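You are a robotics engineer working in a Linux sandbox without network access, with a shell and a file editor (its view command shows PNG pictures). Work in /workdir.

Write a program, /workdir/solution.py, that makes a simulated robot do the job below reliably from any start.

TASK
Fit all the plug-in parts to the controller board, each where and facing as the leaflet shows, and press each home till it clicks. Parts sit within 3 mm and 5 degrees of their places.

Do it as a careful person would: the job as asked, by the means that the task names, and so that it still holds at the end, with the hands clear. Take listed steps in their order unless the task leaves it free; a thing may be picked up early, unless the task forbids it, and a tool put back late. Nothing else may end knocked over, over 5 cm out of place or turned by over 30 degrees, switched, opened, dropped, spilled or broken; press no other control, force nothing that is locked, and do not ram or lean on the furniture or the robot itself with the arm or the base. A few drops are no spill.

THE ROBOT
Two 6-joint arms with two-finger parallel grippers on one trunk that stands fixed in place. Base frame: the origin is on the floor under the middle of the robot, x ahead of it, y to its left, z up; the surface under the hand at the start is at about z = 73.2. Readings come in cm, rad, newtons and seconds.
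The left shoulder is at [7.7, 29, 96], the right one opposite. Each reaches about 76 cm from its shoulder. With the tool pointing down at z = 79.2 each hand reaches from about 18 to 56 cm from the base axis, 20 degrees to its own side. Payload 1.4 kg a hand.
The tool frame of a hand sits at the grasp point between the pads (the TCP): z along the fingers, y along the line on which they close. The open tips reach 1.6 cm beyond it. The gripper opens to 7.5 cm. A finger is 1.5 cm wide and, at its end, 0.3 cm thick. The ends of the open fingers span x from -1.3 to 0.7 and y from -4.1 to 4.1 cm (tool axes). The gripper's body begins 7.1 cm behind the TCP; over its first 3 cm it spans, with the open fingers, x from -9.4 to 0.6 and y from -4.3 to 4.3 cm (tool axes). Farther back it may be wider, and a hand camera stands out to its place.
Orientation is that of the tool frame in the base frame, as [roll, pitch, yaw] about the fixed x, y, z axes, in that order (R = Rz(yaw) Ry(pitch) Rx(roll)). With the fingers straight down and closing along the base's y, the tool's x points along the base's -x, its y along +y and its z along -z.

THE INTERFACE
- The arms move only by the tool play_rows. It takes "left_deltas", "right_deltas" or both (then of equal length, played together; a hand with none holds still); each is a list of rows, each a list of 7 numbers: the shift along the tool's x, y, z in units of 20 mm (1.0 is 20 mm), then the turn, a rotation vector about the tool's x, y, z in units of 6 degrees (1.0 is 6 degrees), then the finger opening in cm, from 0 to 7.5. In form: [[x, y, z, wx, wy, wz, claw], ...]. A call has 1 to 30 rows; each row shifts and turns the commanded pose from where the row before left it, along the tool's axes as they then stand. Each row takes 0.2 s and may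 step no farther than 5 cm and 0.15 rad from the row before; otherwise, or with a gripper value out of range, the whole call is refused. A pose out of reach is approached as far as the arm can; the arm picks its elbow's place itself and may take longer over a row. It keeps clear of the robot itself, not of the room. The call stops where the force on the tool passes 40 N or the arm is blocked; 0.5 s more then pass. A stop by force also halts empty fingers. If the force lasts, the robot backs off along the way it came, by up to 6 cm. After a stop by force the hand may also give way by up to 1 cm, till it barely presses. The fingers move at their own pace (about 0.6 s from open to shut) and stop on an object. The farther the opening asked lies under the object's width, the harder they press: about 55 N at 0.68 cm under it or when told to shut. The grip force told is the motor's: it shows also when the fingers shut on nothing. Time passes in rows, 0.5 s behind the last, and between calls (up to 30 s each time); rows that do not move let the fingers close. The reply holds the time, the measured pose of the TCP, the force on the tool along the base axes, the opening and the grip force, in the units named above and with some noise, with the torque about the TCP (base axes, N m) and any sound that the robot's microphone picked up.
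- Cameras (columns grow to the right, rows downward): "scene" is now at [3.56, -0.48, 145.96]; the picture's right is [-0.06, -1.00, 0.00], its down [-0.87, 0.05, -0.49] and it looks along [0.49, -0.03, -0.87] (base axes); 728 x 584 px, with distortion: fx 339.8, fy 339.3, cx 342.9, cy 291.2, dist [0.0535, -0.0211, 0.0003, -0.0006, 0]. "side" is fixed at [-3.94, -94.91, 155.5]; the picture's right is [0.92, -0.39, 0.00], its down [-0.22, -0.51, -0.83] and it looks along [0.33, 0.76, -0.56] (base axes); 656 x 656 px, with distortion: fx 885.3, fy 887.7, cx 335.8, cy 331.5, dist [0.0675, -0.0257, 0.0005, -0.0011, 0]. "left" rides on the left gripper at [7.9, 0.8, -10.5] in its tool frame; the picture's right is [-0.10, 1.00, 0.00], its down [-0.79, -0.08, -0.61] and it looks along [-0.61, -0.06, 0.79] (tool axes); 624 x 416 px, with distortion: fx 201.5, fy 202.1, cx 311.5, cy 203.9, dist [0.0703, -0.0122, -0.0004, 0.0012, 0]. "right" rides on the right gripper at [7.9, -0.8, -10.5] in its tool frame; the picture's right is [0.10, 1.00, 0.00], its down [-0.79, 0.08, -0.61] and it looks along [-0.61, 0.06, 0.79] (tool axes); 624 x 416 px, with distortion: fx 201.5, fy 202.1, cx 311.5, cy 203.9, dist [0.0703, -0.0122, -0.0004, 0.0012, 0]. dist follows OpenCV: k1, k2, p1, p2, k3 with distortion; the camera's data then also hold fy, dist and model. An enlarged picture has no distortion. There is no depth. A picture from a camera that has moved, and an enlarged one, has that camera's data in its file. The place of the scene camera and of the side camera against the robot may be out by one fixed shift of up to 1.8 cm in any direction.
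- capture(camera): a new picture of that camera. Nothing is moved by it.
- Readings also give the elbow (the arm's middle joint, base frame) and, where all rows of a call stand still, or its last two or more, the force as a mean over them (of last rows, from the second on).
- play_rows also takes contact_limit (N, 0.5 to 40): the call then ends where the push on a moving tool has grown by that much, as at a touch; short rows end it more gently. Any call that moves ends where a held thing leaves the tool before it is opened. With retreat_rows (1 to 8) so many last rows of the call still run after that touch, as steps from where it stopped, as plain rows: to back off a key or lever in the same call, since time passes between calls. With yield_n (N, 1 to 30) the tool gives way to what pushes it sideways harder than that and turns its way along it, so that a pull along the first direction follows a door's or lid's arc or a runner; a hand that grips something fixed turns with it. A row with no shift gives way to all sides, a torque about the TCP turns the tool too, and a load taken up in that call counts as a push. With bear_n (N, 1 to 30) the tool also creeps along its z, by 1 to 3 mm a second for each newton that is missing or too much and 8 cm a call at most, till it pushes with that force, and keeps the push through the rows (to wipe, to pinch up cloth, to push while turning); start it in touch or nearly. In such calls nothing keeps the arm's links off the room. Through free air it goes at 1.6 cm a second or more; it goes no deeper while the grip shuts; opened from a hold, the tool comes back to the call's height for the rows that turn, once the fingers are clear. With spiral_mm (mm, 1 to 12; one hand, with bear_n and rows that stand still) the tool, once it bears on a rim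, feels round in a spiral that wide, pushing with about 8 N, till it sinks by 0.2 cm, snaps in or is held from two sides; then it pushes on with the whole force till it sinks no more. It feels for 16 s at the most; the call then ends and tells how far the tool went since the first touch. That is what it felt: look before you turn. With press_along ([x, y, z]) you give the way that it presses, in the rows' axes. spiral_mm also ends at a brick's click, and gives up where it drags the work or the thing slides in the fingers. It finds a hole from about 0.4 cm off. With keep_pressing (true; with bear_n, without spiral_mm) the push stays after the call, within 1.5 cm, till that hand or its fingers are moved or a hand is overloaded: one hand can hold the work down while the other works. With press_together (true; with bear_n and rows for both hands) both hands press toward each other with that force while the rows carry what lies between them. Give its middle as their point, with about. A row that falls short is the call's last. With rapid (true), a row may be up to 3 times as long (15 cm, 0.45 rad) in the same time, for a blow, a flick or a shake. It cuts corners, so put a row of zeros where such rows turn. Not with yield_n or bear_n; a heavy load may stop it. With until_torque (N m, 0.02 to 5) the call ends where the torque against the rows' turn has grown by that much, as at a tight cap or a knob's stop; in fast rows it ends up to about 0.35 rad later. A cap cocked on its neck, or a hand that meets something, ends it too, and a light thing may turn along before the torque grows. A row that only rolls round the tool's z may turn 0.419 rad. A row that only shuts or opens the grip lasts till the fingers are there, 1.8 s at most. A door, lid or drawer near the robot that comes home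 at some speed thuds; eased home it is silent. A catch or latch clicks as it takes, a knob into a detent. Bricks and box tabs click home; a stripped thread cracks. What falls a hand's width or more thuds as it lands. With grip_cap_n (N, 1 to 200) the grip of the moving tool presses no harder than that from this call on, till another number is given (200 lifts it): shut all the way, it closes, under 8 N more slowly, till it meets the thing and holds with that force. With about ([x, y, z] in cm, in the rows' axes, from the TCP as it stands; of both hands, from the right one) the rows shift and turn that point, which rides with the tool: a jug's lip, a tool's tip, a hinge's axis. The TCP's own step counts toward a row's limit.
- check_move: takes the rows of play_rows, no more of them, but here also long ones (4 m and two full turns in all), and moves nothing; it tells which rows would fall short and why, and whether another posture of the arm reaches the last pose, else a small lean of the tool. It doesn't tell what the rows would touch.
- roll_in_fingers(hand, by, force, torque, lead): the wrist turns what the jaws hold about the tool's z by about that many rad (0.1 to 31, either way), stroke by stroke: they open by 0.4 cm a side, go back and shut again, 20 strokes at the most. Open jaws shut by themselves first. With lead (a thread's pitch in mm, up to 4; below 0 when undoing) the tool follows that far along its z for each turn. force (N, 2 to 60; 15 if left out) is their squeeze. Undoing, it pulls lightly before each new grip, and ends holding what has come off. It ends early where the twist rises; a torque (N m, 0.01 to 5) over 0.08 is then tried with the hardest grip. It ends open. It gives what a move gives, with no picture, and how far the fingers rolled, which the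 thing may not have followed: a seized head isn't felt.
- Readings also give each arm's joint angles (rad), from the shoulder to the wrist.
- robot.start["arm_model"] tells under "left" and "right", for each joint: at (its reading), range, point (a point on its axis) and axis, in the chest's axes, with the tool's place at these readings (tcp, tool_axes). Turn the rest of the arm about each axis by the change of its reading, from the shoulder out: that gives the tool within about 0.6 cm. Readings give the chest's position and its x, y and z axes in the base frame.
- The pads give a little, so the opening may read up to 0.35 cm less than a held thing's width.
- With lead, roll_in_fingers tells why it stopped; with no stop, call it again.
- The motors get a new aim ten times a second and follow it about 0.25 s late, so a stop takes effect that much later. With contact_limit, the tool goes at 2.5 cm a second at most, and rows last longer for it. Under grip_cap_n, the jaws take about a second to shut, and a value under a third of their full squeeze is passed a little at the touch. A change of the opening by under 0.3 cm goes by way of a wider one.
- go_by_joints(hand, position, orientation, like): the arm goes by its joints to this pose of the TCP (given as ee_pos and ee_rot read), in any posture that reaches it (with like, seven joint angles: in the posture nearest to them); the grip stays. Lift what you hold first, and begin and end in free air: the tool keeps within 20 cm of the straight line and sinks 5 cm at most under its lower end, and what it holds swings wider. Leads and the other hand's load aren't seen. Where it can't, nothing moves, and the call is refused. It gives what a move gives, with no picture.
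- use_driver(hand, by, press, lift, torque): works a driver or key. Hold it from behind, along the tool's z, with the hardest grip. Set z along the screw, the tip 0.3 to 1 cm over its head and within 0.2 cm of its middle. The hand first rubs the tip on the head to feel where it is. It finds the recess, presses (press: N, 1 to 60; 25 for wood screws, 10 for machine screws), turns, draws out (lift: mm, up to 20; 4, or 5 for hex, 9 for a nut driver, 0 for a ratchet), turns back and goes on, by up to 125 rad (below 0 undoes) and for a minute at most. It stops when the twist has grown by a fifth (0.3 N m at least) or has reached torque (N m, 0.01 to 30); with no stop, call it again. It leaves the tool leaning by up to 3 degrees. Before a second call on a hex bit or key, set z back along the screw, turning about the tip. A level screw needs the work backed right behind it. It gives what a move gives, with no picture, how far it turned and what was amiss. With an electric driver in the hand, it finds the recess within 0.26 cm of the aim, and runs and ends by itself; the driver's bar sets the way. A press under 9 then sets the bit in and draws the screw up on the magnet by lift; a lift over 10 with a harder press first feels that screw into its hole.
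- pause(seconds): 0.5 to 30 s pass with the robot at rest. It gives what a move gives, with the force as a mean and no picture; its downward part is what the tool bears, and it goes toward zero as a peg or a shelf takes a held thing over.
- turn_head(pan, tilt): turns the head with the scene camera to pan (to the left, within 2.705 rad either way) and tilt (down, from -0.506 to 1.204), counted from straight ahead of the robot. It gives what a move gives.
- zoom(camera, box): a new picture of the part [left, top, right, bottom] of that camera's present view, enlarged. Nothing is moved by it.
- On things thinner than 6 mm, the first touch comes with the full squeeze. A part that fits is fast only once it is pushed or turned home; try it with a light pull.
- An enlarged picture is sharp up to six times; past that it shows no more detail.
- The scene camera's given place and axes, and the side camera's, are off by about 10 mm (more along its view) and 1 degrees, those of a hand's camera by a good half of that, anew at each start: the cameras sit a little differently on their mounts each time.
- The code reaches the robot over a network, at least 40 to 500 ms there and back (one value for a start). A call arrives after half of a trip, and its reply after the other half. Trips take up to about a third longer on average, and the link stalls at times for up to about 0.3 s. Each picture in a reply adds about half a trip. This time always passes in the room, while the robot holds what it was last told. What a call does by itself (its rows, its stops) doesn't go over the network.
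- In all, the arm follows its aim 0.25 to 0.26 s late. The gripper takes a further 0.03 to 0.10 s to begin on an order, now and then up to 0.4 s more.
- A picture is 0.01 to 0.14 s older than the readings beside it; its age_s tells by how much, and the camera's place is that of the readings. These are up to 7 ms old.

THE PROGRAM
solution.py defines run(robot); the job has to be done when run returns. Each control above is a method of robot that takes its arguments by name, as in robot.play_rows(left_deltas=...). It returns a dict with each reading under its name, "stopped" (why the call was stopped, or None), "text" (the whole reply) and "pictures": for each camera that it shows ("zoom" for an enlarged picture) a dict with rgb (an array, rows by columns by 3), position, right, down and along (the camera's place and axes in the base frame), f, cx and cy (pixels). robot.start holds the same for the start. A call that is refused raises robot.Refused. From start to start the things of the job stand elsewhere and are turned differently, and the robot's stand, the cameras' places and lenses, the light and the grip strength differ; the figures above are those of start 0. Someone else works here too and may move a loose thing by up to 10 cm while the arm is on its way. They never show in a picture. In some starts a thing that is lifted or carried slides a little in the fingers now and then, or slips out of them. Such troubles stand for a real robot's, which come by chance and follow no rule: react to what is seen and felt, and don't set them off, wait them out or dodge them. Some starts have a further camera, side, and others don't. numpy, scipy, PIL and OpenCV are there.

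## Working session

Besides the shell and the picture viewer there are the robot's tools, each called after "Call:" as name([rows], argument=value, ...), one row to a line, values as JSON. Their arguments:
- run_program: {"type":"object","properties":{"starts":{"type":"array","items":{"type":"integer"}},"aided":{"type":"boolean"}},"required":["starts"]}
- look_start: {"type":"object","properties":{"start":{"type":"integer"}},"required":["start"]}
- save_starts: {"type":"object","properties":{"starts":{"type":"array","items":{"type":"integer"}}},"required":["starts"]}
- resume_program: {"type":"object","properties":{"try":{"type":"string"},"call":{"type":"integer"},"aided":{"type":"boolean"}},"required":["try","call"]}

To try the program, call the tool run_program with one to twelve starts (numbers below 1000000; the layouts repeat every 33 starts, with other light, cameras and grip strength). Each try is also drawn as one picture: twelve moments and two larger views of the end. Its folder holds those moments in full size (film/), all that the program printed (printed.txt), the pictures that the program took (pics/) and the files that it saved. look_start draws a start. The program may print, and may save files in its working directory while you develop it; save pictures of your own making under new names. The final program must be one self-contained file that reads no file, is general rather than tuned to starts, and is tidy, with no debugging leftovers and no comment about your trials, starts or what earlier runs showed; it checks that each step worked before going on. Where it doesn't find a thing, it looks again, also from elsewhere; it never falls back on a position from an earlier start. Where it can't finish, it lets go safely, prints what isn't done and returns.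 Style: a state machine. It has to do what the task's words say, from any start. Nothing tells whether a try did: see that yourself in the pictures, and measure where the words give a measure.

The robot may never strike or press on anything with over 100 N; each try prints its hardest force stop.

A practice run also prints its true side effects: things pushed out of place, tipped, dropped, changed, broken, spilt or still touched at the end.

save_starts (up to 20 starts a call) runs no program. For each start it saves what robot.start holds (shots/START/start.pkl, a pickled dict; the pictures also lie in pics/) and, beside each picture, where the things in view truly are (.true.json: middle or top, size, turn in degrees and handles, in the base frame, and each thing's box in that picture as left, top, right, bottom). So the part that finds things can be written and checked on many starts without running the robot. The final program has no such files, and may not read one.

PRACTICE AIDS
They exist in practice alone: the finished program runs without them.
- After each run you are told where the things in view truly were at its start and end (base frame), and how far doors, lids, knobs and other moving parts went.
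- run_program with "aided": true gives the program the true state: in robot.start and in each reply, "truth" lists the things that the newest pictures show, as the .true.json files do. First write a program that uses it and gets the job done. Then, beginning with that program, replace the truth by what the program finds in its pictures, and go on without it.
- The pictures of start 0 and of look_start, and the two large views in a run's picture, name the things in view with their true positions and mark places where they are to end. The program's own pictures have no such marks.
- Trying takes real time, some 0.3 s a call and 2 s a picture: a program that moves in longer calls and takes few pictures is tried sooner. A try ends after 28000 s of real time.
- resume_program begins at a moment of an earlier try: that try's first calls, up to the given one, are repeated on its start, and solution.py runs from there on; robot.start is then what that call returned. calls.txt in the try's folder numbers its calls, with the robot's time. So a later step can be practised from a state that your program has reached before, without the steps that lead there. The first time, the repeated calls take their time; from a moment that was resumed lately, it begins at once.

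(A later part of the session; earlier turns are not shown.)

View /workdir/runs/003_start1/pics/000_side.png

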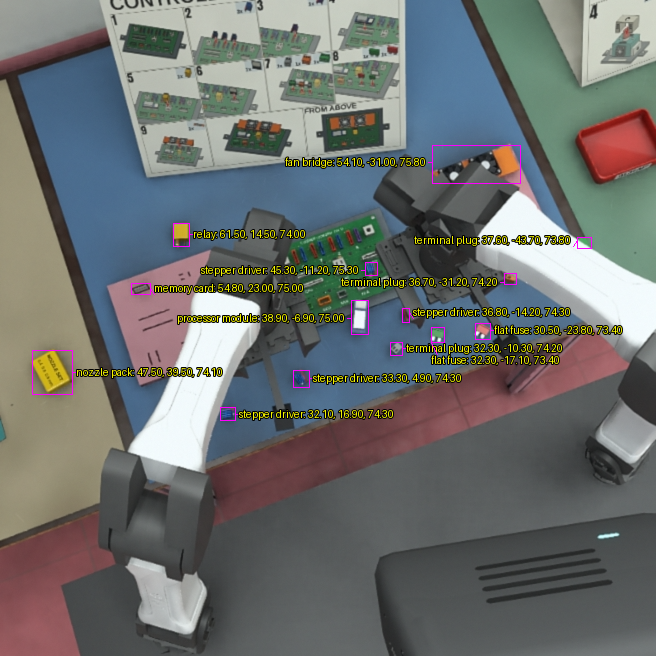

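```bash
cd /workdir; cat > stats.py <<'E'
import json,pickle,collections
rows=collections.defaultdict(list)
for s in range(33):
    d=json.load(open(f'shots/{s}/pics/000_scene.true.json'))
    st=pickle.load(open(f'shots/{s}/start.pkl','rb'))
    for t in d['things']:
        n=t['name']+('' if t['name']!='terminal plug' else str(t['size'][0]))
        rows[n].append((s,t))
for n,l in rows.items():
    print('==',n,len(l))
    if n in('nozzle pack','scrap tray'): continue
    print('  '+'; '.join('%d:(%.0f,%.0f,%.1f) t%d'%(s,*t['centre'],t['tilt']) for s,t in l))
E
python3 stats.py
```

```text
== stepper driver 132
  0:(36,13,74.3) t0; 0:(49,-4,75.4) t0; 0:(59,1,74.3) t0; 0:(44,5,75.3) t0; 1:(32,17,74.3) t0; 1:(33,5,74.3) t0; 1:(45,-11,75.3) t0; 1:(37,-14,74.3) t0; 2:(34,14,75.1) t0; 2:(22,36,74.3) t0; 2:(63,24,74.3) t0; 2:(26,-6,74.3) t0; 3:(30,-4,74.3) t0; 3:(62,19,74.3) t0; 3:(44,-1,75.3) t0; 3:(57,1,74.0) t93; 4:(35,1,74.3) t0; 4:(60,3,74.3) t180; 4:(38,33,74.2) t104; 4:(42,-2,75.3) t0; 5:(35,2,75.3) t0; 5:(50,-10,74.3) t0; 5:(26,-6,74.3) t0; 5:(35,-11,75.1) t0; 6:(32,28,74.3) t0; 6:(36,3,75.4) t1; 6:(31,-11,74.3) t0; 6:(57,-8,74.3) t0; 7:(41,12,75.3) t0; 7:(31,20,74.3) t0; 7:(39,6,75.3) t0; 7:(27,30,74.3) t0; 8:(34,12,74.3) t0; 8:(56,1,74.3) t0; 8:(46,8,75.3) t1; 8:(39,4,75.3) t0; 9:(55,24,74.0) t93; 9:(41,-19,74.3) t0; 9:(39,-16,74.0) t93; 9:(37,-8,74.3) t0; 10:(22,24,74.3) t0; 10:(50,30,74.3) t0; 10:(49,-7,74.3) t0; 10:(36,-16,75.1) t0; 11:(43,14,74.0) t93; 11:(58,8,74.3) t0; 11:(39,13,74.3) t0; 11:(57,-13,74.3) t0; 12:(42,2,75.3) t0; 12:(30,19,74.3) t0; 12:(29,-16,74.3) t0; 12:(42,32,73.9) t94; 13:(50,35,74.3) t0; 13:(62,22,74.3) t0; 13:(58,21,74.3) t0; 13:(53,-9,74.3) t0; 14:(23,24,74.0) t93; 14:(56,31,74.3) t0; 14:(49,25,74.3) t0; 14:(37,8,75.3) t0; 15:(54,27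,74.1) t0; 15:(30,-4,74.3) t0; 15:(38,-20,75.3) t0; 15:(54,-10,74.3) t0; 16:(54,-2,74.3) t0; 16:(53,8,74.3) t0; 16:(54,-13,74.3) t0; 16:(31,-8,74.3) t0; 17:(27,3,74.3) t0; 17:(39,4,74.3) t0; 17:(28,-11,74.3) t0; 17:(44,-19,75.3) t0; 18:(49,-6,74.3) t0; 18:(58,3,74.3) t0; 18:(34,-22,75.3) t0; 18:(37,21,74.3) t11; 19:(52,40,74.3) t0; 19:(38,21,74.3) t0; 19:(71,37,74.3) t0; 19:(33,5,74.3) t0; 20:(57,34,74.3) t0; 20:(36,16,74.3) t0; 20:(39,-3,75.3) t0; 20:(47,18,74.3) t0; 21:(57,1,74.3) t0; 21:(38,25,74.3) t0; 21:(59,-6,74.3) t0; 21:(37,13,74.3) t0; 22:(49,-12,74.3) t0; 22:(49,1,74.3) t0; 22:(30,-18,75.1) t0; 22:(27,2,74.3) t0; 23:(52,11,74.3) t0; 23:(53,17,74.3) t0; 23:(39,9,75.1) t0; 23:(20,8,74.3) t0; 24:(54,2,74.3) t0; 24:(40,-10,75.4) t0; 24:(27,-3,74.3) t0; 24:(53,-4,74.3) t0; 25:(42,12,75.3) t0; 25:(55,17,74.3) t0; 25:(48,-2,75.3) t0; 25:(34,31,74.3) t0; 26:(32,36,74.3) t180; 26:(51,-1,74.3) t0; 26:(50,6,74.3) t0; 26:(22,-2,74.3) t0; 27:(52,14,74.3) t0; 27:(29,27,74.3) t0; 27:(60,19,74.3) t0; 27:(60,10,74.3) t0; 28:(40,3,75.3) t0; 28:(39,41,74.3) t0; 28:(37,8,75.3) t0; 28:(68,26,74.3) t0; 29:(23,10,74.3) t0; 29:(49,29,74.3) t0; 29:(30,11,74.3) t0; 29:(49,19,74.3) t0; 30:(55,34,74.3) t0; 30:(49,-9,75.4) t0; 30:(31,-6,74.3) t0; 30:(31,6,74.3) t0; 31:(39,18,74.3) t0; 31:(43,37,74.1) t0; 31:(43,-11,75.1) t0; 31:(45,0,75.3) t0; 32:(31,4,74.3) t0; 32:(38,8,75.4) t0; 32:(32,31,74.3) t0; 32:(53,11,74.3) t0
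== processor module 33
  0:(40,-2,75.2) t1; 1:(39,-7,75.0) t4; 2:(28,14,74.4) t27; 3:(38,30,74.1) t0; 4:(64,33,74.1) t0; 5:(45,13,74.1) t0; 6:(54,-3,74.1) t0; 7:(25,35,74.1) t0; 8:(28,12,74.1) t0; 9:(40,16,74.1) t0; 10:(24,12,74.1) t0; 11:(33,35,74.1) t0; 12:(31,-7,74.1) t180; 13:(40,10,74.6) t28; 14:(44,7,74.1) t180; 15:(52,-2,74.4) t27; 16:(35,0,75.2) t1; 17:(60,20,74.1) t0; 18:(22,6,74.1) t0; 19:(56,8,74.6) t14; 20:(28,11,74.1) t0; 21:(49,29,74.1) t180; 22:(39,2,74.4) t7; 23:(36,13,74.4) t165; 24:(32,12,74.1) t0; 25:(28,13,74.1) t0; 26:(20,31,74.1) t0; 27:(34,15,74.1) t0; 28:(48,41,74.1) t0; 29:(22,32,74.1) t0; 30:(55,10,74.4) t27; 31:(31,0,74.1) t0; 32:(29,18,74.1) t0
== relay 33
  0:(34,2,74.9) t0; 1:(62,14,74.0) t90; 2:(48,16,74.9) t0; 3:(58,7,74.9) t0; 4:(39,13,74.0) t90; 5:(50,3,74.9) t0; 6:(24,23,74.9) t0; 7:(30,9,74.9) t0; 8:(55,-11,74.9) t0; 9:(61,-10,74.9) t0; 10:(58,19,74.9) t0; 11:(60,-1,74.9) t0; 12:(57,-5,74.9) t0; 13:(59,37,74.7) t0; 14:(25,40,74.0) t90; 15:(30,10,74.9) t0; 16:(57,24,74.9) t0; 17:(32,-8,74.0) t90; 18:(48,-20,74.9) t0; 19:(60,15,74.9) t0; 20:(68,35,74.9) t0; 21:(34,-7,74.9) t0; 22:(30,29,74.0) t90; 23:(20,-3,74.9) t0; 24:(28,25,74.9) t0; 25:(40,16,74.9) t0; 26:(24,22,74.9) t0; 27:(35,-4,74.9) t0; 28:(55,18,74.9) t0; 29:(50,36,74.0) t90; 30:(57,4,74.9) t0; 31:(59,10,74.9) t0; 32:(52,-9,74.9) t0
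== memory card 33
  0:(55,28,75.0) t2; 1:(55,23,75.0) t2; 2:(45,33,75.0) t2; 3:(55,23,75.0) t2; 4:(55,28,75.0) t2; 5:(45,28,75.0) t2; 6:(50,23,75.0) t2; 7:(50,33,75.0) t2; 8:(50,28,75.0) t2; 9:(60,18,75.0) t2; 10:(45,23,75.0) t2; 11:(55,28,75.0) t2; 12:(50,23,75.0) t2; 13:(50,28,75.0) t2; 14:(40,28,75.0) t2; 15:(50,18,75.0) t2; 16:(50,23,75.0) t2; 17:(50,18,75.0) t2; 18:(45,13,75.0) t2; 19:(55,33,75.0) t2; 20:(50,33,75.0) t2; 21:(55,18,75.0) t2; 22:(45,18,75.0) t2; 23:(45,28,75.0) t2; 24:(50,28,75.0) t2; 25:(50,33,75.0) t2; 26:(45,23,75.0) t2; 27:(55,28,75.0) t2; 28:(50,33,75.0) t2; 29:(45,28,75.0) t2; 30:(55,28,75.0) t2; 31:(55,28,75.0) t2; 32:(50,28,75.0) t2
== terminal plug2.1 33
  0:(37,-22,74.2) t0; 1:(38,-44,73.8) t74; 2:(52,1,74.2) t0; 3:(33,-24,74.2) t0; 4:(57,-9,74.2) t0; 5:(23,4,74.2) t0; 6:(60,-36,74.2) t0; 7:(26,-6,74.2) t0; 8:(64,-25,74.2) t0; 9:(44,-34,74.2) t0; 10:(29,-46,74.3) t90; 11:(59,-25,74.2) t0; 12:(58,-11,74.2) t0; 13:(25,-7,74.2) t0; 14:(50,-27,74.2) t0; 15:(26,-38,74.2) t0; 16:(44,-16,75.0) t0; 17:(54,-21,74.2) t0; 18:(45,-31,74.2) t0; 19:(30,-19,74.2) t0; 20:(57,-19,74.2) t0; 21:(59,-11,74.2) t0; 22:(20,-23,74.2) t0; 23:(22,-9,74.2) t0; 24:(64,-25,74.2) t0; 25:(63,-17,74.2) t0; 26:(39,-21,73.9) t90; 27:(60,-6,74.2) t0; 28:(30,-31,74.2) t0; 29:(32,-36,73.9) t90; 30:(28,-14,74.2) t0; 31:(38,-13,74.2) t0; 32:(28,-26,74.2) t0
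== terminal plug1.6 33
  0:(59,-4,74.2) t180; 1:(37,-31,74.2) t0; 2:(26,-1,74.2) t0; 3:(58,-34,74.2) t0; 4:(34,-7,74.2) t0; 5:(22,-31,74.2) t0; 6:(55,-17,74.2) t0; 7:(53,-17,74.2) t0; 8:(46,-36,74.2) t0; 9:(35,-39,74.2) t0; 10:(50,-19,74.2) t0; 11:(35,4,74.2) t0; 12:(57,-16,74.2) t0; 13:(54,5,74.2) t0; 14:(38,-41,73.9) t90; 15:(28,-16,74.2) t0; 16:(55,-24,74.2) t0; 17:(53,-10,74.2) t0; 18:(26,-51,74.2) t0; 19:(36,-29,74.2) t0; 20:(55,9,74.2) t0; 21:(42,2,74.2) t0; 22:(31,-49,73.8) t81; 23:(42,-39,74.0) t0; 24:(28,-12,74.2) t0; 25:(35,-8,74.2) t0; 26:(20,-10,74.2) t0; 27:(60,-13,74.2) t0; 28:(56,-7,74.2) t0; 29:(57,-26,74.2) t0; 30:(34,-2,74.2) t0; 31:(32,-13,74.2) t0; 32:(50,-14,74.2) t0
== terminal plug1.1 33
  0:(29,-14,74.2) t0; 1:(32,-10,74.2) t0; 2:(49,-27,74.2) t0; 3:(64,-38,74.2) t0; 4:(42,-15,74.2) t0; 5:(26,-16,74.2) t0; 6:(28,-35,74.2) t0; 7:(56,-34,74.0) t0; 8:(55,-6,74.2) t0; 9:(36,-44,74.2) t0; 10:(35,-43,74.2) t0; 11:(35,-14,74.2) t0; 12:(28,-27,74.2) t0; 13:(39,-13,74.2) t180; 14:(20,-26,74.2) t0; 15:(30,-10,74.2) t0; 16:(48,-18,74.2) t0; 17:(32,-32,74.2) t0; 18:(21,-18,74.2) t0; 19:(38,-22,73.9) t90; 20:(53,-8,74.2) t0; 21:(34,-49,74.0) t0; 22:(50,-7,74.2) t0; 23:(52,-4,74.2) t0; 24:(30,-7,74.2) t0; 25:(46,-9,73.9) t90; 26:(51,-17,74.2) t0; 27:(35,-32,74.2) t0; 28:(23,-8,74.2) t0; 29:(43,-15,74.2) t0; 30:(47,-36,74.2) t0; 31:(62,-19,74.2) t0; 32:(32,-32,74.2) t0
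== flat fuse 66
  0:(38,-15,73.4) t87; 0:(51,-11,74.2) t87; 1:(30,-24,73.4) t87; 1:(32,-17,73.4) t87; 2:(21,-10,73.4) t87; 2:(47,-33,73.4) t95; 3:(30,-39,73.4) t87; 3:(38,-3,73.4) t87; 4:(34,-19,73.4) t87; 4:(54,6,74.2) t87; 5:(52,-31,73.4) t87; 5:(20,-19,73.4) t87; 6:(40,-42,73.4) t87; 6:(43,4,74.2) t87; 7:(58,-28,73.4) t87; 7:(27,-1,73.4) t87; 8:(34,-24,73.4) t87; 8:(29,-15,73.4) t87; 9:(40,-28,73.4) t87; 9:(40,-3,73.4) t87; 10:(52,-11,73.4) t87; 10:(29,-27,73.4) t87; 11:(58,-7,73.4) t87; 11:(36,-34,74.1) t180; 12:(29,-9,73.4) t87; 12:(52,-16,73.4) t87; 13:(54,-14,73.4) t87; 13:(31,-15,73.4) t87; 14:(44,-23,73.4) t87; 14:(43,-16,73.4) t87; 15:(30,-31,73.4) t87; 15:(54,-23,73.4) t87; 16:(54,-8,73.4) t87; 16:(30,-26,73.4) t87; 17:(35,-48,73.3) t90; 17:(26,-42,73.4) t87; 18:(29,-16,73.8) t69; 18:(43,-29,73.4) t87; 19:(52,-8,73.4) t87; 19:(58,-0,73.4) t87; 20:(65,-17,73.4) t87; 20:(34,-29,73.4) t87; 21:(58,-19,73.4) t87; 21:(34,-19,73.4) t87; 22:(27,-45,73.4) t87; 22:(26,-37,73.4) t87; 23:(27,-13,73.4) t87; 23:(39,-38,73.9) t89; 24:(54,-38,73.4) t87; 24:(51,-9,73.8) t86; 25:(54,-4,73.4) t87; 25:(53,-26,73.4) t87; 26:(49,-10,73.4) t87; 26:(45,-5,74.2) t90; 27:(60,-21,73.4) t87; 27:(40,-40,73.4) t95; 28:(55,6,73.4) t87; 28:(34,-9,73.4) t87; 29:(49,6,73.4) t87; 29:(50,-34,73.4) t87; 30:(37,8,73.4) t87; 30:(30,-26,73.4) t87; 31:(57,-4,73.4) t87; 31:(60,-12,73.4) t87; 32:(46,-15,73.4) t87; 32:(50,-3,74.2) t87
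== fan bridge 33
  0:(54,-26,75.8) t0; 1:(54,-31,75.8) t0; 2:(40,-9,74.8) t49; 3:(51,-16,74.9) t41; 4:(58,-22,75.2) t0; 5:(44,-26,75.8) t0; 6:(49,-31,75.8) t0; 7:(49,-7,75.5) t2; 8:(49,-26,75.8) t0; 9:(59,-36,75.8) t0; 10:(22,-16,75.2) t0; 11:(47,0,76.0) t0; 12:(49,-31,75.8) t0; 13:(40,-41,75.2) t180; 14:(25,-10,75.2) t0; 15:(49,-36,75.8) t0; 16:(49,-31,75.8) t0; 17:(31,-23,74.7) t59; 18:(44,-41,75.8) t0; 19:(58,-12,75.2) t0; 20:(29,-15,75.2) t0; 21:(36,-32,75.2) t0; 22:(42,-25,75.2) t0; 23:(51,-33,75.2) t0; 24:(36,-41,75.2) t180; 25:(29,0,75.2) t0; 26:(48,-40,75.2) t0; 27:(60,-32,75.2) t1; 28:(49,-21,75.8) t0; 29:(29,-8,75.2) t0; 30:(54,-26,75.8) t0; 31:(30,-27,75.2) t0; 32:(57,-35,75.2) t0
== nozzle pack 30
== controller board leaflet 24
  2:(65,-5,86.5) t0; 4:(74,-4,86.5) t0; 5:(67,2,86.5) t0; 6:(71,-6,86.5) t0; 7:(72,-1,86.5) t0; 8:(70,1,86.5) t0; 10:(65,-6,86.5) t0; 11:(76,7,86.5) t0; 13:(72,-7,86.5) t0; 14:(62,0,86.5) t0; 15:(70,-16,86.5) t0; 16:(70,-14,86.5) t0; 17:(67,-7,86.5) t0; 18:(65,-26,86.5) t0; 20:(68,8,86.5) t0; 21:(75,-15,86.5) t0; 22:(63,-5,86.5) t0; 23:(67,3,86.5) t0; 25:(68,16,86.5) t0; 26:(65,-5,86.5) t0; 28:(72,1,86.5) t0; 29:(63,-1,86.5) t0; 31:(75,-2,86.5) t0; 32:(66,3,86.5) t0
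== scrap tray 13
== teal spares box lid flap 4Traceback (most recent call last):
  File "/workdir/stats.py", line 12, in <module>
    print('  '+'; '.join('%d:(%.0f,%.0f,%.1f) t%d'%(s,*t['centre'],t['tilt']) for s,t in l))
               ~~~~~~~~~^^^^^^^^^^^^^^^^^^^^^^^^^^^^^^^^^^^^^^^^^^^^^^^^^^^^^^^^^^^^^^^^^^^
  File "/workdir/stats.py", line 12, in <genexpr>
    print('  '+'; '.join('%d:(%.0f,%.0f,%.1f) t%d'%(s,*t['centre'],t['tilt']) for s,t in l))
                                                                   ~^^^^^^^^
KeyError: 'tilt'
```

```bash
cd /workdir; cat > solution.py <<'E'
import numpy as np
from scipy.spatial.transform import Rotation as Rot
from PIL import Image
def run(robot):
    print(robot.start.get('truth'))
    print([a for a in dir(robot) if not a.startswith('_')])
    for hand,s in (('left',1),('right',-1)):
        r=robot.go_by_joints(hand=hand,position=[22,s*42,100],orientation=[np.pi,0,np.pi])
    print(r['text'])
    r=robot.capture(camera='scene')
    print(r['text'])
    for box in ([170,90,390,240],[170,95,280,170],[270,95,380,170],[170,160,280,235],[270,160,380,235],[270,225,390,315],[150,220,330,350],[330,220,510,350]):
        r=robot.zoom(camera='scene',box=box)
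        print(box,r['text'],r['pictures']['zoom']['rgb'].shape,{k:v for k,v in r['pictures']['zoom'].items() if k!='rgb'})
    for box in ([410,120,656,400],[330,320,490,460]):
        r=robot.zoom(camera='side',box=box)
        print(box,r['pictures']['zoom']['rgb'].shape)
E
```

```text
(no output)
```

Call:
run_program(starts=[0], aided=true)

```text
start 0: the program ran to its end; ended at 4 s after 13 calls; force stops 0; side effects: none; picture: runs/004_start0/film.png
truly, at the start (base frame, cm): stepper driver middle [36.1, 13.1, 74.3], turned -87.0 degrees; stepper driver middle [49.2, -4.5, 75.4], turned -175.0 degrees; stepper driver middle [59.4, 1.1, 74.3], turned -116.0 degrees; stepper driver middle [44.2, 5.0, 75.3], turned 64.0 degrees; processor module middle [40.1, -1.6, 75.2], turned -126.0 degrees; relay middle [34.2, 1.8, 74.9], turned 76.0 degrees; memory card middle [54.8, 28.0, 75.0], turned -90.0 degrees; terminal plug middle [37.1, -22.4, 74.2], turned -21.0 degrees; terminal plug middle [59.2, -3.9, 74.2], turned 90.0 degrees; terminal plug middle [29.4, -14.1, 74.2], turned -58.0 degrees; flat fuse middle [38.2, -14.7, 73.4], turned -4.0 degrees; flat fuse middle [51.3, -11.0, 74.2], turned -49.0 degrees; fan bridge middle [54.1, -26.0, 75.8], turned -90.0 degrees; nozzle pack middle [47.5, 44.5, 74.1], turned -170.0 degrees
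truly, at the end (base frame, cm): stepper driver middle [36.1, 13.1, 74.3], turned -87.0 degrees; stepper driver middle [49.2, -4.5, 75.4], turned -175.0 degrees; stepper driver middle [59.4, 1.1, 74.3], turned -116.0 degrees; stepper driver middle [44.2, 5.0, 75.3], turned 64.0 degrees; processor module middle [40.1, -1.6, 75.2], turned -126.0 degrees; relay middle [34.2, 1.8, 74.9], turned 76.0 degrees; memory card middle [54.8, 28.0, 75.0], turned -90.0 degrees; terminal plug middle [37.1, -22.4, 74.2], turned -21.0 degrees; terminal plug middle [59.2, -3.9, 74.2], turned 90.0 degrees; terminal plug middle [29.4, -14.1, 74.2], turned -58.0 degrees; flat fuse middle [38.2, -14.7, 73.4], turned -4.0 degrees; flat fuse middle [51.3, -11.0, 74.2], turned -49.0 degrees; fan bridge middle [54.1, -26.0, 75.8], turned -90.0 degrees; nozzle pack middle [47.5, 44.5, 74.1], turned -170.0 degrees; teal spares box right lid wing middle [36.8, 64.5, 73.3], turned to 0.0 degrees (shut 90.0, open 0.0); teal spares box lid flap middle [47.0, 56.0, 73.3], turned to 0.0 degrees (shut 90.0, open 0.0)
truly, parts that move: teal spares box right lid wing turns from 90 (shut) to 0 (open) degrees: 0 at the start, 0 to 0 on the way, 0 at the end; teal spares box lid flap turns from 90 (shut) to 0 (open) degrees: 0 at the start, 0 to 0 on the way, 0 at the end
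([  3.56,  -0.48, 145.96]), 'right': array([-0.0589, -0.9983,  0.    ]), 'down': array([-0.8721,  0.0515, -0.4865]), 'along': array([ 0.4857, -0.0287, -0.8737]), 'f': 1136.9, 'cx': 570.6, 'cy': 706.9, 'age_s': 0.074}
[170, 95, 280, 170] 6.74 times; it has an f, cx and cy of its own (581, 728, 3) {'position': array([  3.56,  -0.48, 145.96]), 'right': array([-0.0589, -0.9983,  0.    ]), 'down': array([-0.8721,  0.0514, -0.4865]), 'along': array([ 0.4857, -0.0286, -0.8737]), 'f': 2288.7, 'cx': 1144.3, 'cy': 1343.5, 'age_s': 0.097}
[270, 95, 380, 170] 6.67 times; it has an f, cx and cy of its own (581, 728, 3) {'position': array([  3.56,  -0.48, 145.96]), 'right': array([-0.0589, -0.9983,  0.    ]), 'down': array([-0.8721,  0.0514, -0.4865]), 'along': array([ 0.4857, -0.0286, -0.8737]), 'f': 2267.7, 'cx': 481.9, 'cy': 1338.3, 'age_s': 0.087}
[170, 160, 280, 235] 6.73 times; it has an f, cx and cy of its own (581, 728, 3) {'position': array([  3.56,  -0.48, 145.96]), 'right': array([-0.0588, -0.9983,  0.    ]), 'down': array([-0.8721,  0.0514, -0.4865]), 'along': array([ 0.4857, -0.0286, -0.8737]), 'f': 2286.9, 'cx': 1147.4, 'cy': 915.7, 'age_s': 0.077}
[270, 160, 380, 235] 6.64 times; it has an f, cx and cy of its own (581, 728, 3) {'position': array([  3.56,  -0.48, 145.96]), 'right': array([-0.0588, -0.9983,  0.    ]), 'down': array([-0.8721,  0.0514, -0.4865]), 'along': array([ 0.4857, -0.0286, -0.8737]), 'f': 2255.7, 'cx': 482.1, 'cy': 909.7, 'age_s': 0.067}
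[270, 225, 390, 315] 6.08 times; it has an f, cx and cy of its own (581, 728, 3) {'position': array([  3.56,  -0.48, 145.96]), 'right': array([-0.0588, -0.9983,  0.    ]), 'down': array([-0.8721,  0.0514, -0.4865]), 'along': array([ 0.4857, -0.0286, -0.8737]), 'f': 2064.6, 'cx': 441.7, 'cy': 419.1, 'age_s': 0.091}
[150, 220, 330, 350] 4.11 times; it has an f, cx and cy of its own (581, 728, 3) {'position': array([  3.56,  -0.48, 145.96]), 'right': array([-0.0588, -0.9983,  0.    ]), 'down': array([-0.8721,  0.0514, -0.4865]), 'along': array([ 0.4857, -0.0286, -0.8737]), 'f': 1397.1, 'cx': 780.9, 'cy': 315.9, 'age_s': 0.081}
[330, 220, 510, 350] 4.08 times; it has an f, cx and cy of its own (581, 728, 3) {'position': array([  3.56,  -0.48, 145.96]), 'right': array([-0.0588, -0.9983,  0.    ]), 'down': array([-0.8721,  0.0514, -0.4865]), 'along': array([ 0.4857, -0.0286, -0.8737]), 'f': 1387.9, 'cx': 52.6, 'cy': 315.8, 'age_s': 0.094}
[410, 120, 656, 400] (656, 656, 3)
[330, 320, 490, 460] (656, 656, 3)
```

```bash
cd /workdir; ls runs/004_start0 runs/004_start0/pics; head -c 5000 runs/004_start0/printed.txt; cat runs/004_start0/calls.txt
```

```text
runs/004_start0:
calls.txt
film
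film.png
pics
printed.txt
solution.py

runs/004_start0/pics:
000_left.json
000_left.png
000_right.json
000_right.png
000_scene.json
000_scene.png
000_side.json
000_side.png
003_scene.json
003_scene.png
004_zoom.json
004_zoom.png
005_zoom.json
005_zoom.png
006_zoom.json
006_zoom.png
007_zoom.json
007_zoom.png
008_zoom.json
008_zoom.png
009_zoom.json
009_zoom.png
010_zoom.json
010_zoom.png
011_zoom.json
011_zoom.png
012_zoom.json
012_zoom.png
013_zoom.json
013_zoom.png
[{'name': 'stepper driver', 'centre': [36.1, 13.1, 74.3], 'size': [1.5, 2.0, 2.3], 'yaw': -87.0, 'tilt': 0, 'foot_top_z': [73.2, 75.5]}, {'name': 'stepper driver', 'centre': [49.2, -4.5, 75.4], 'size': [1.5, 2.0, 2.3], 'yaw': -175.0, 'tilt': 0, 'foot_top_z': [74.3, 76.6]}, {'name': 'stepper driver', 'centre': [59.4, 1.1, 74.3], 'size': [1.5, 2.0, 2.3], 'yaw': -116.0, 'tilt': 0, 'foot_top_z': [73.2, 75.5]}, {'name': 'stepper driver', 'centre': [44.2, 5.0, 75.3], 'size': [1.5, 2.0, 2.3], 'yaw': 64.0, 'tilt': 0, 'foot_top_z': [74.1, 76.4]}, {'name': 'processor module', 'centre': [40.1, -1.6, 75.2], 'size': [5.1, 2.1, 1.8], 'yaw': -126.0, 'tilt': 1, 'foot_top_z': [74.3, 76.1]}, {'name': 'relay', 'centre': [34.2, 1.8, 74.9], 'size': [1.6, 2.3, 3.4], 'yaw': 76.0, 'tilt': 0, 'foot_top_z': [73.2, 76.6]}, {'name': 'memory card', 'centre': [54.8, 28.0, 75.0], 'size': [2.4, 0.2, 3.2], 'yaw': -90.0, 'tilt': 2, 'foot_top_z': [73.4, 76.6]}, {'name': 'terminal plug', 'centre': [37.1, -22.4, 74.2], 'size': [2.1, 1.5, 2.1], 'yaw': -21.0, 'tilt': 0, 'foot_top_z': [73.2, 75.3]}, {'name': 'terminal plug', 'centre': [59.2, -3.9, 74.2], 'size': [1.6, 1.5, 2.1], 'yaw': 90.0, 'tilt': 180, 'foot_top_z': [73.2, 75.3]}, {'name': 'terminal plug', 'centre': [29.4, -14.1, 74.2], 'size': [1.1, 1.5, 2.1], 'yaw': -58.0, 'tilt': 0, 'foot_top_z':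 [73.2, 75.3]}, {'name': 'flat fuse', 'centre': [38.2, -14.7, 73.4], 'size': [1.9, 0.5, 1.9], 'yaw': -4.0, 'tilt': 87, 'foot_top_z': [73.1, 73.7]}, {'name': 'flat fuse', 'centre': [51.3, -11.0, 74.2], 'size': [1.9, 0.5, 1.9], 'yaw': -49.0, 'tilt': 87, 'foot_top_z': [73.9, 74.5]}, {'name': 'fan bridge', 'centre': [54.1, -26.0, 75.8], 'size': [15.4, 4.4, 4.1], 'yaw': -90.0, 'tilt': 0, 'foot_top_z': [73.8, 77.9]}, {'name': 'nozzle pack', 'centre': [47.5, 44.5, 74.1], 'size': [5.6, 3.8, 1.8], 'yaw': -170.0, 'tilt': 0, 'foot_top_z': [73.2, 75.0]}]
['Refused', 'start']
t: 3.0
left_ee_pos: [22.33, 41.95, 100.07]
left_ee_rot: [-3.138, -0.007, -3.133]
left_force: [2.9, 1.3, 1.6]
left_wrist_torque: [0.0, 0.03, 0.03]
left_gripper_width: 7.48
left_grasp_force: 0.0
left_joint angles: [-0.525, -0.115, 0.0, 1.852, 1.412, 1.571, -0.517]
left_elbow: [4.95, 29.54, 122.46]
right_ee_pos: [22.55, -42.38, 100.02]
right_ee_rot: [-3.117, 0.0, 3.1]
right_force: [2.5, 0.6, 1.4]
right_wrist_torque: [-0.1, 0.0, -0.06]
right_gripper_width: 7.49
right_grasp_force: 0.0
right_joint angles: [-0.525, -0.113, 0.0, 1.854, 1.391, 1.593, -0.483]
right_elbow: [5.05, -29.59, 122.15]
chest position: [-0.0, -0.01, 96.0]
chest axes: [[1.0, -0.0001, 0.0], [0.0001, 1.0, 0.0], [0.0, 0.0, 1.0]]
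head pan, tilt: [-0.059, 1.063]
taken
[170, 90, 390, 240] 3.35 times; it has an f, cx and cy of its own (581, 728, 3) {'position': array([  3.56,  -0.48, 145.96]), 'right': array([-0.0589, -0.9983,  0.    ]), 'down': array([-0.8721,  0.0515, -0.4865]), 'along': array([ 0.4857, -0.0287, -0.8737]), 'f': 1136.9, 'cx': 570.6, 'cy': 706.9, 'age_s': 0.074}
[170, 95, 280, 170] 6.74 times; it has an f, cx and cy of its own (581, 728, 3) {'position': array([  3.56,  -0.48, 145.96]), 'right': array([-0.0589, -0.9983,  0.    ]), 'down': array([-0.8721,  0.0514, -0.4865]), 'along': array([ 0.4857, -0.0286, -0.8737]), 'f': 2288.7, 'cx': 1144.3, 'cy': 1343.5, 'age_s': 0.097}
[270, 95, 380, 170] 6.67 times; it has an f, cx and cy of its own (581, 728, 3) {'position': array([  3.56,  -0.48, 145.96]), 'right': array([-0.0589, -0.9983,  0.    ]), 'down': array([-0.8721,  0.0514, -0.4865]), 'along': array([ 0.4857, -0.0286, -0.8737]), 'f': 2267.7, 'cx': 481.9, 'cy': 1338.3, 'age_s': 0.087}
[170, 160, 280, 235] 6.73 times; it has an f, cx and cy of its own (581, 728, 3) {'position': array([  3.56,  -0.48, 145.96]), 'right': array([-0.0588, -0.9983,  0.    ]), 'down': array([-0.8721,  0.0514, -0.4865]), 'along': array([ 0.4857, -0.0286, -0.8737]), 'f': 2286.9, 'cx': 1147.4, 'cy': 915.7, 'age_s': 0.077}
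[270, 160, 380, 235] 6.64 times; it has an f, cx and cy of its own (581, 728, 3) {'position': array([  3.56,  -0.48, 145.96]), 'right': array([-0.0588, -0.9983,  0.    ]), 'down': array([-0.8721,  0.0514, -0.4865]), 'along': array([ 0.4857, -0.0286, -0.8737]), 'f': 2255.7, 'cx': 482.1, 'cy': 909.7, 'age_s': 0.067}
[270, 225, 390, 315] 6.08 times; it has an f, cx and cy of its own (581, 728, 3) {'position': array([  3.56,  -0.48, 145.96]), 'right': array([-0.0588, -0.9983,  0.    ]), 'down': array([-0.8721,  0.0514, -0.4865]), 'along': array([ 0.4857, -0.0286, -0.8737]), 'f': 2064.6, 'cx': 441.7, 'cy': 419.1, 'age_s': 0.091}
[150, 220, 330, 350] 4.11 times; it has an f, cx and cy of its own (581, 728, 3) {'position': array([  3.56,  -0.48, 145.96]), 'right': array([-0.0588, -0.9983,  0.    ]), 'down': array([-0.8721,  0.0514, -0.4865]), 'along': array([ 0.4857, -0.0286, -0.8737]), 'f': 1397.1, 'cx': 780.9, 'cy': 315.9, 'age_s': 0.081}
[330, 220, 510, 350] 4.08 times; it has an f, cx and cy of its own (581, 728, 3) {'position': array([  3.56,  -0.48, 145.96]), 'right': array([-0.01 1.5 s go_by_joints
2 3.0 s go_by_joints
3 3.0 s capture
4 3.1 s zoom
5 3.2 s zoom
6 3.3 s zoom
7 3.4 s zoom
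8 3.5 s zoom
9 3.6 s zoom
10 3.7 s zoom
11 3.7 s zoom
12 3.8 s zoom
13 3.9 s zoom
```

View /workdir/runs/004_start0/pics/004_zoom.png

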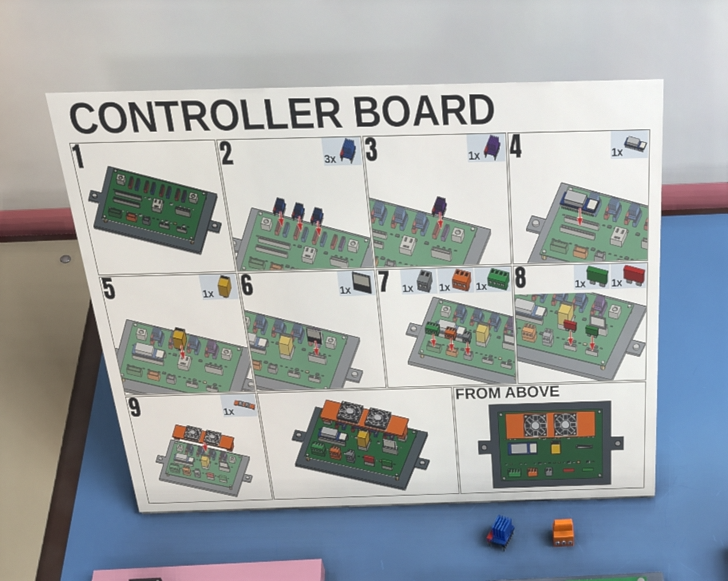

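View /workdir/runs/004_start0/pics/009_zoom.png

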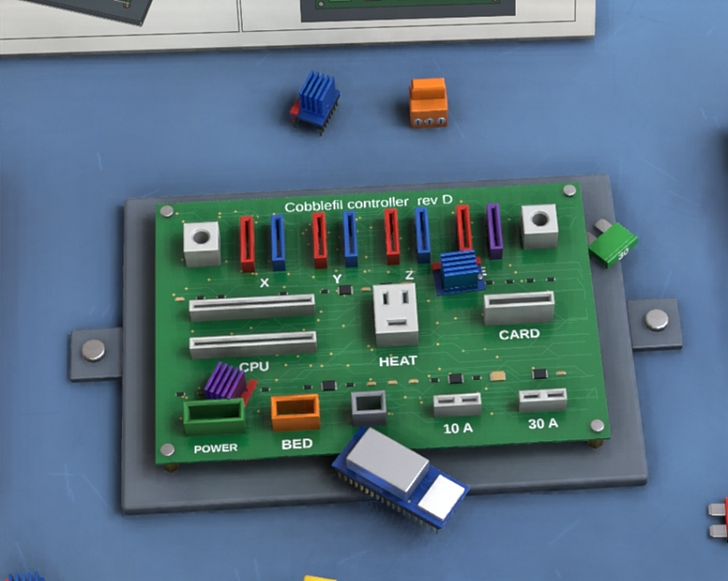

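View /workdir/runs/004_start0/pics/013_zoom.png

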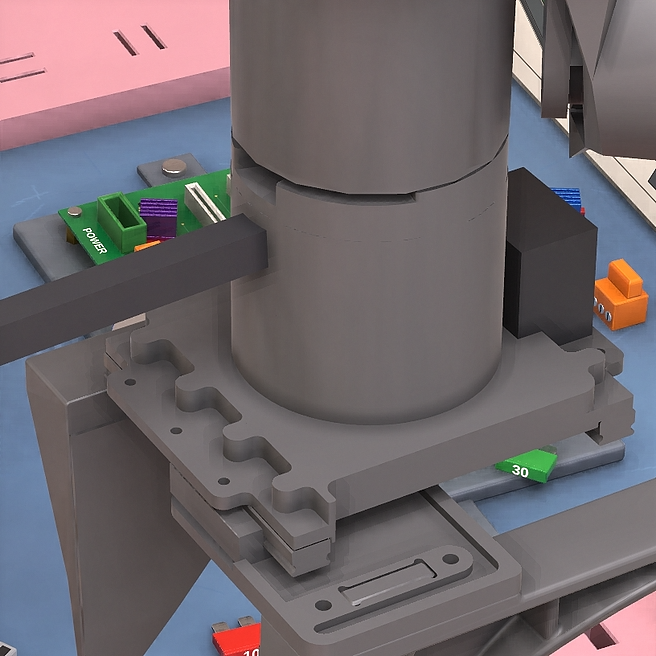

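View /workdir/runs/004_start0/pics/003_scene.png

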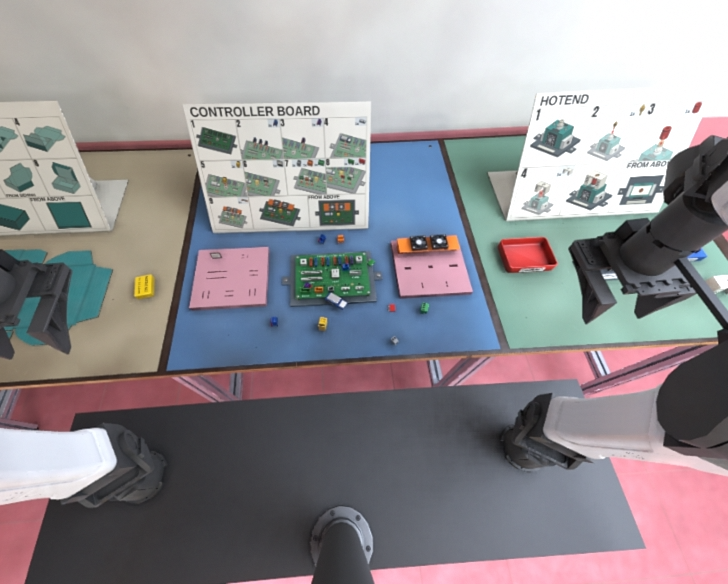

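View /workdir/runs/004_start0/pics/005_zoom.png

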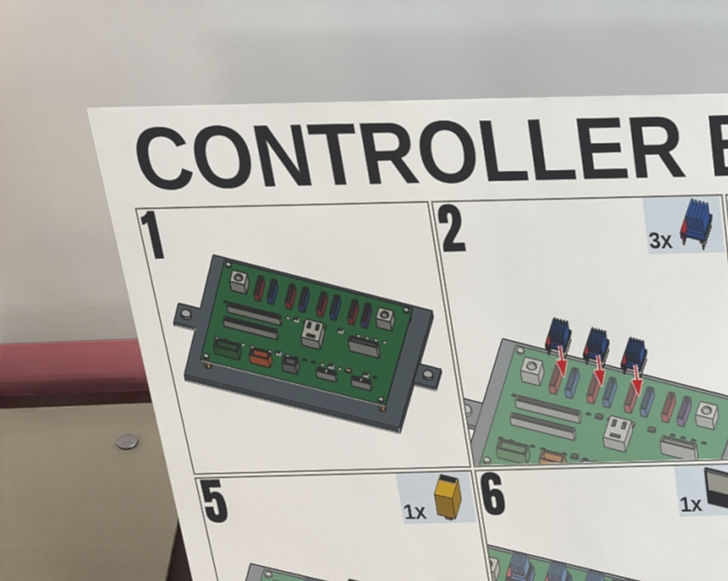

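View /workdir/runs/004_start0/pics/006_zoom.png

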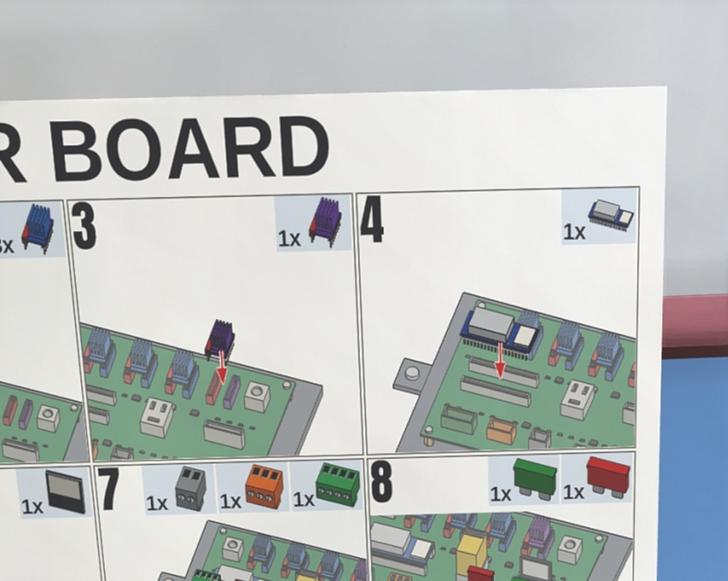

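View /workdir/runs/004_start0/pics/007_zoom.png

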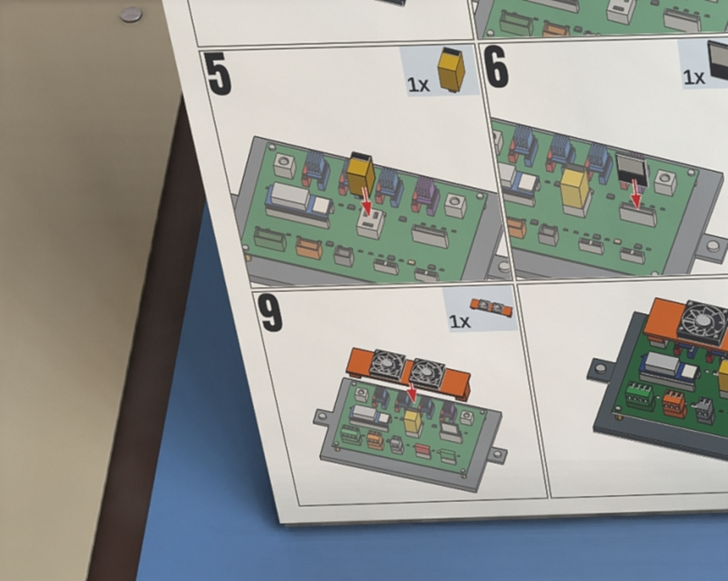

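View /workdir/runs/004_start0/pics/008_zoom.png

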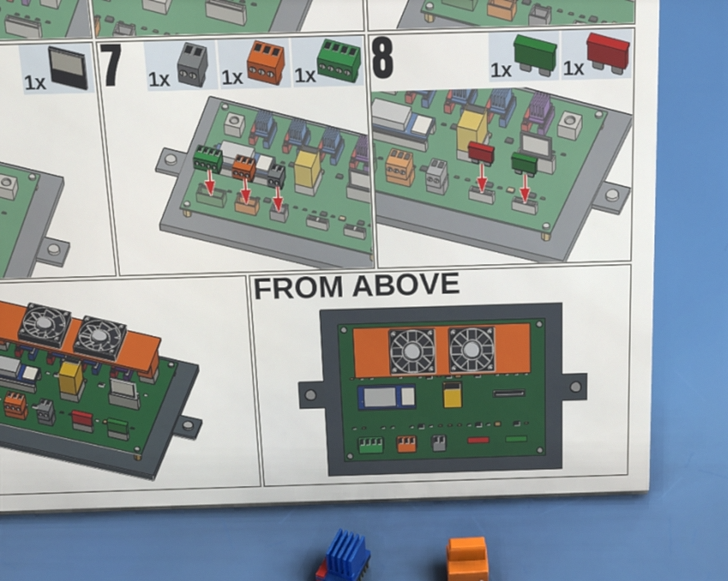

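View /workdir/runs/004_start0/pics/010_zoom.png

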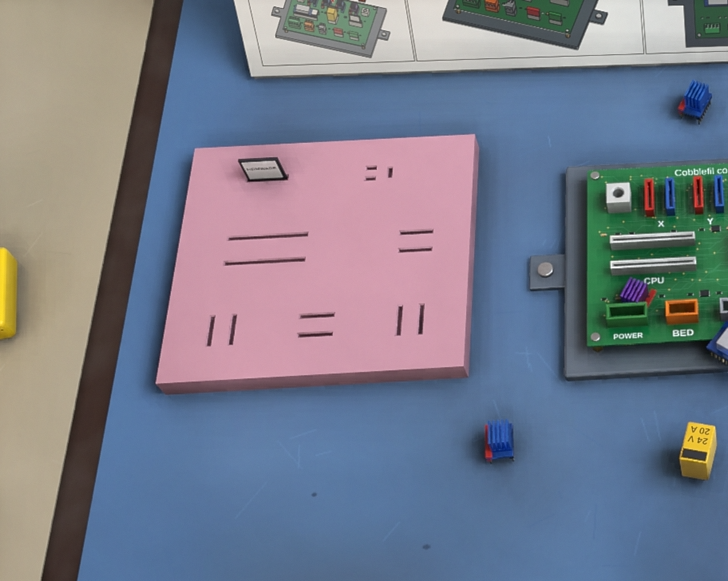

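View /workdir/runs/004_start0/pics/011_zoom.png

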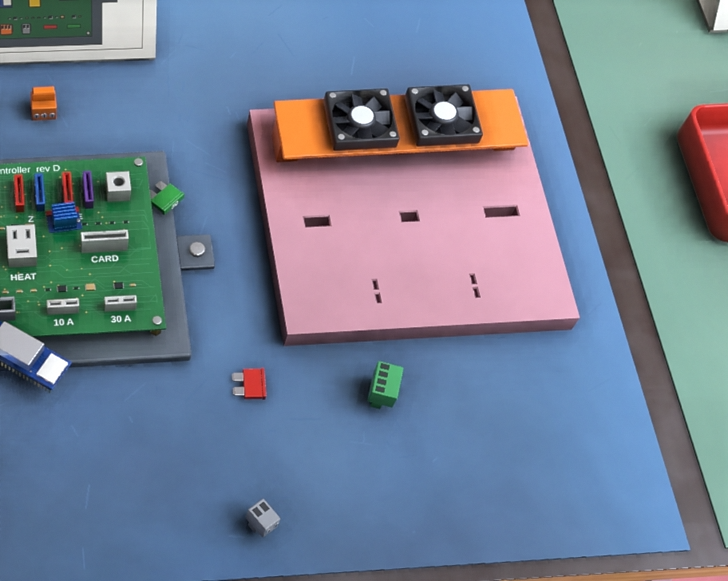

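```bash
cd /workdir
cat > solution.py <<'E'
import numpy as np, json, time, os
def run(robot):
    t0=time.time()
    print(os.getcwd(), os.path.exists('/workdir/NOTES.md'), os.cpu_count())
    for hand,s in (('left',1),('right',-1)):
        r=robot.go_by_joints(hand=hand,position=[8,s*54,106],orientation=[np.pi,0,np.pi+s*1.5])
    print(r['text'])
    robot.turn_head(pan=0,tilt=1.05)
    r=robot.capture(camera='scene')
    c=r['pictures']['scene']
    H,W=c['rgb'].shape[:2]
    print(H,W,{k:v for k,v in c.items() if k!='rgb'})
    def proj(p):
        d=np.array(p)-c['position']; z=d@c['along']
        return np.array([c['cx']+c['f']*(d@c['right'])/z, c['cy']+c['f']*(d@c['down'])/z])
    w=W/5.6;h=H/5.6
    for x,ys in ((61,(30,0,-30)),(41,(36,12,-12,-36)),(25,(36,12,-12,-36))):
        for y in ys:
            u,v=proj([x,y,74])
            r=robot.zoom(camera='scene',box=[int(u-w/2),int(v-h/2),int(u+w/2),int(v+h/2)])
    json.dump(r.get('truth'),open('truth.json','w'))
    print('real',time.time()-t0)
E
```

```text
(no output)
```

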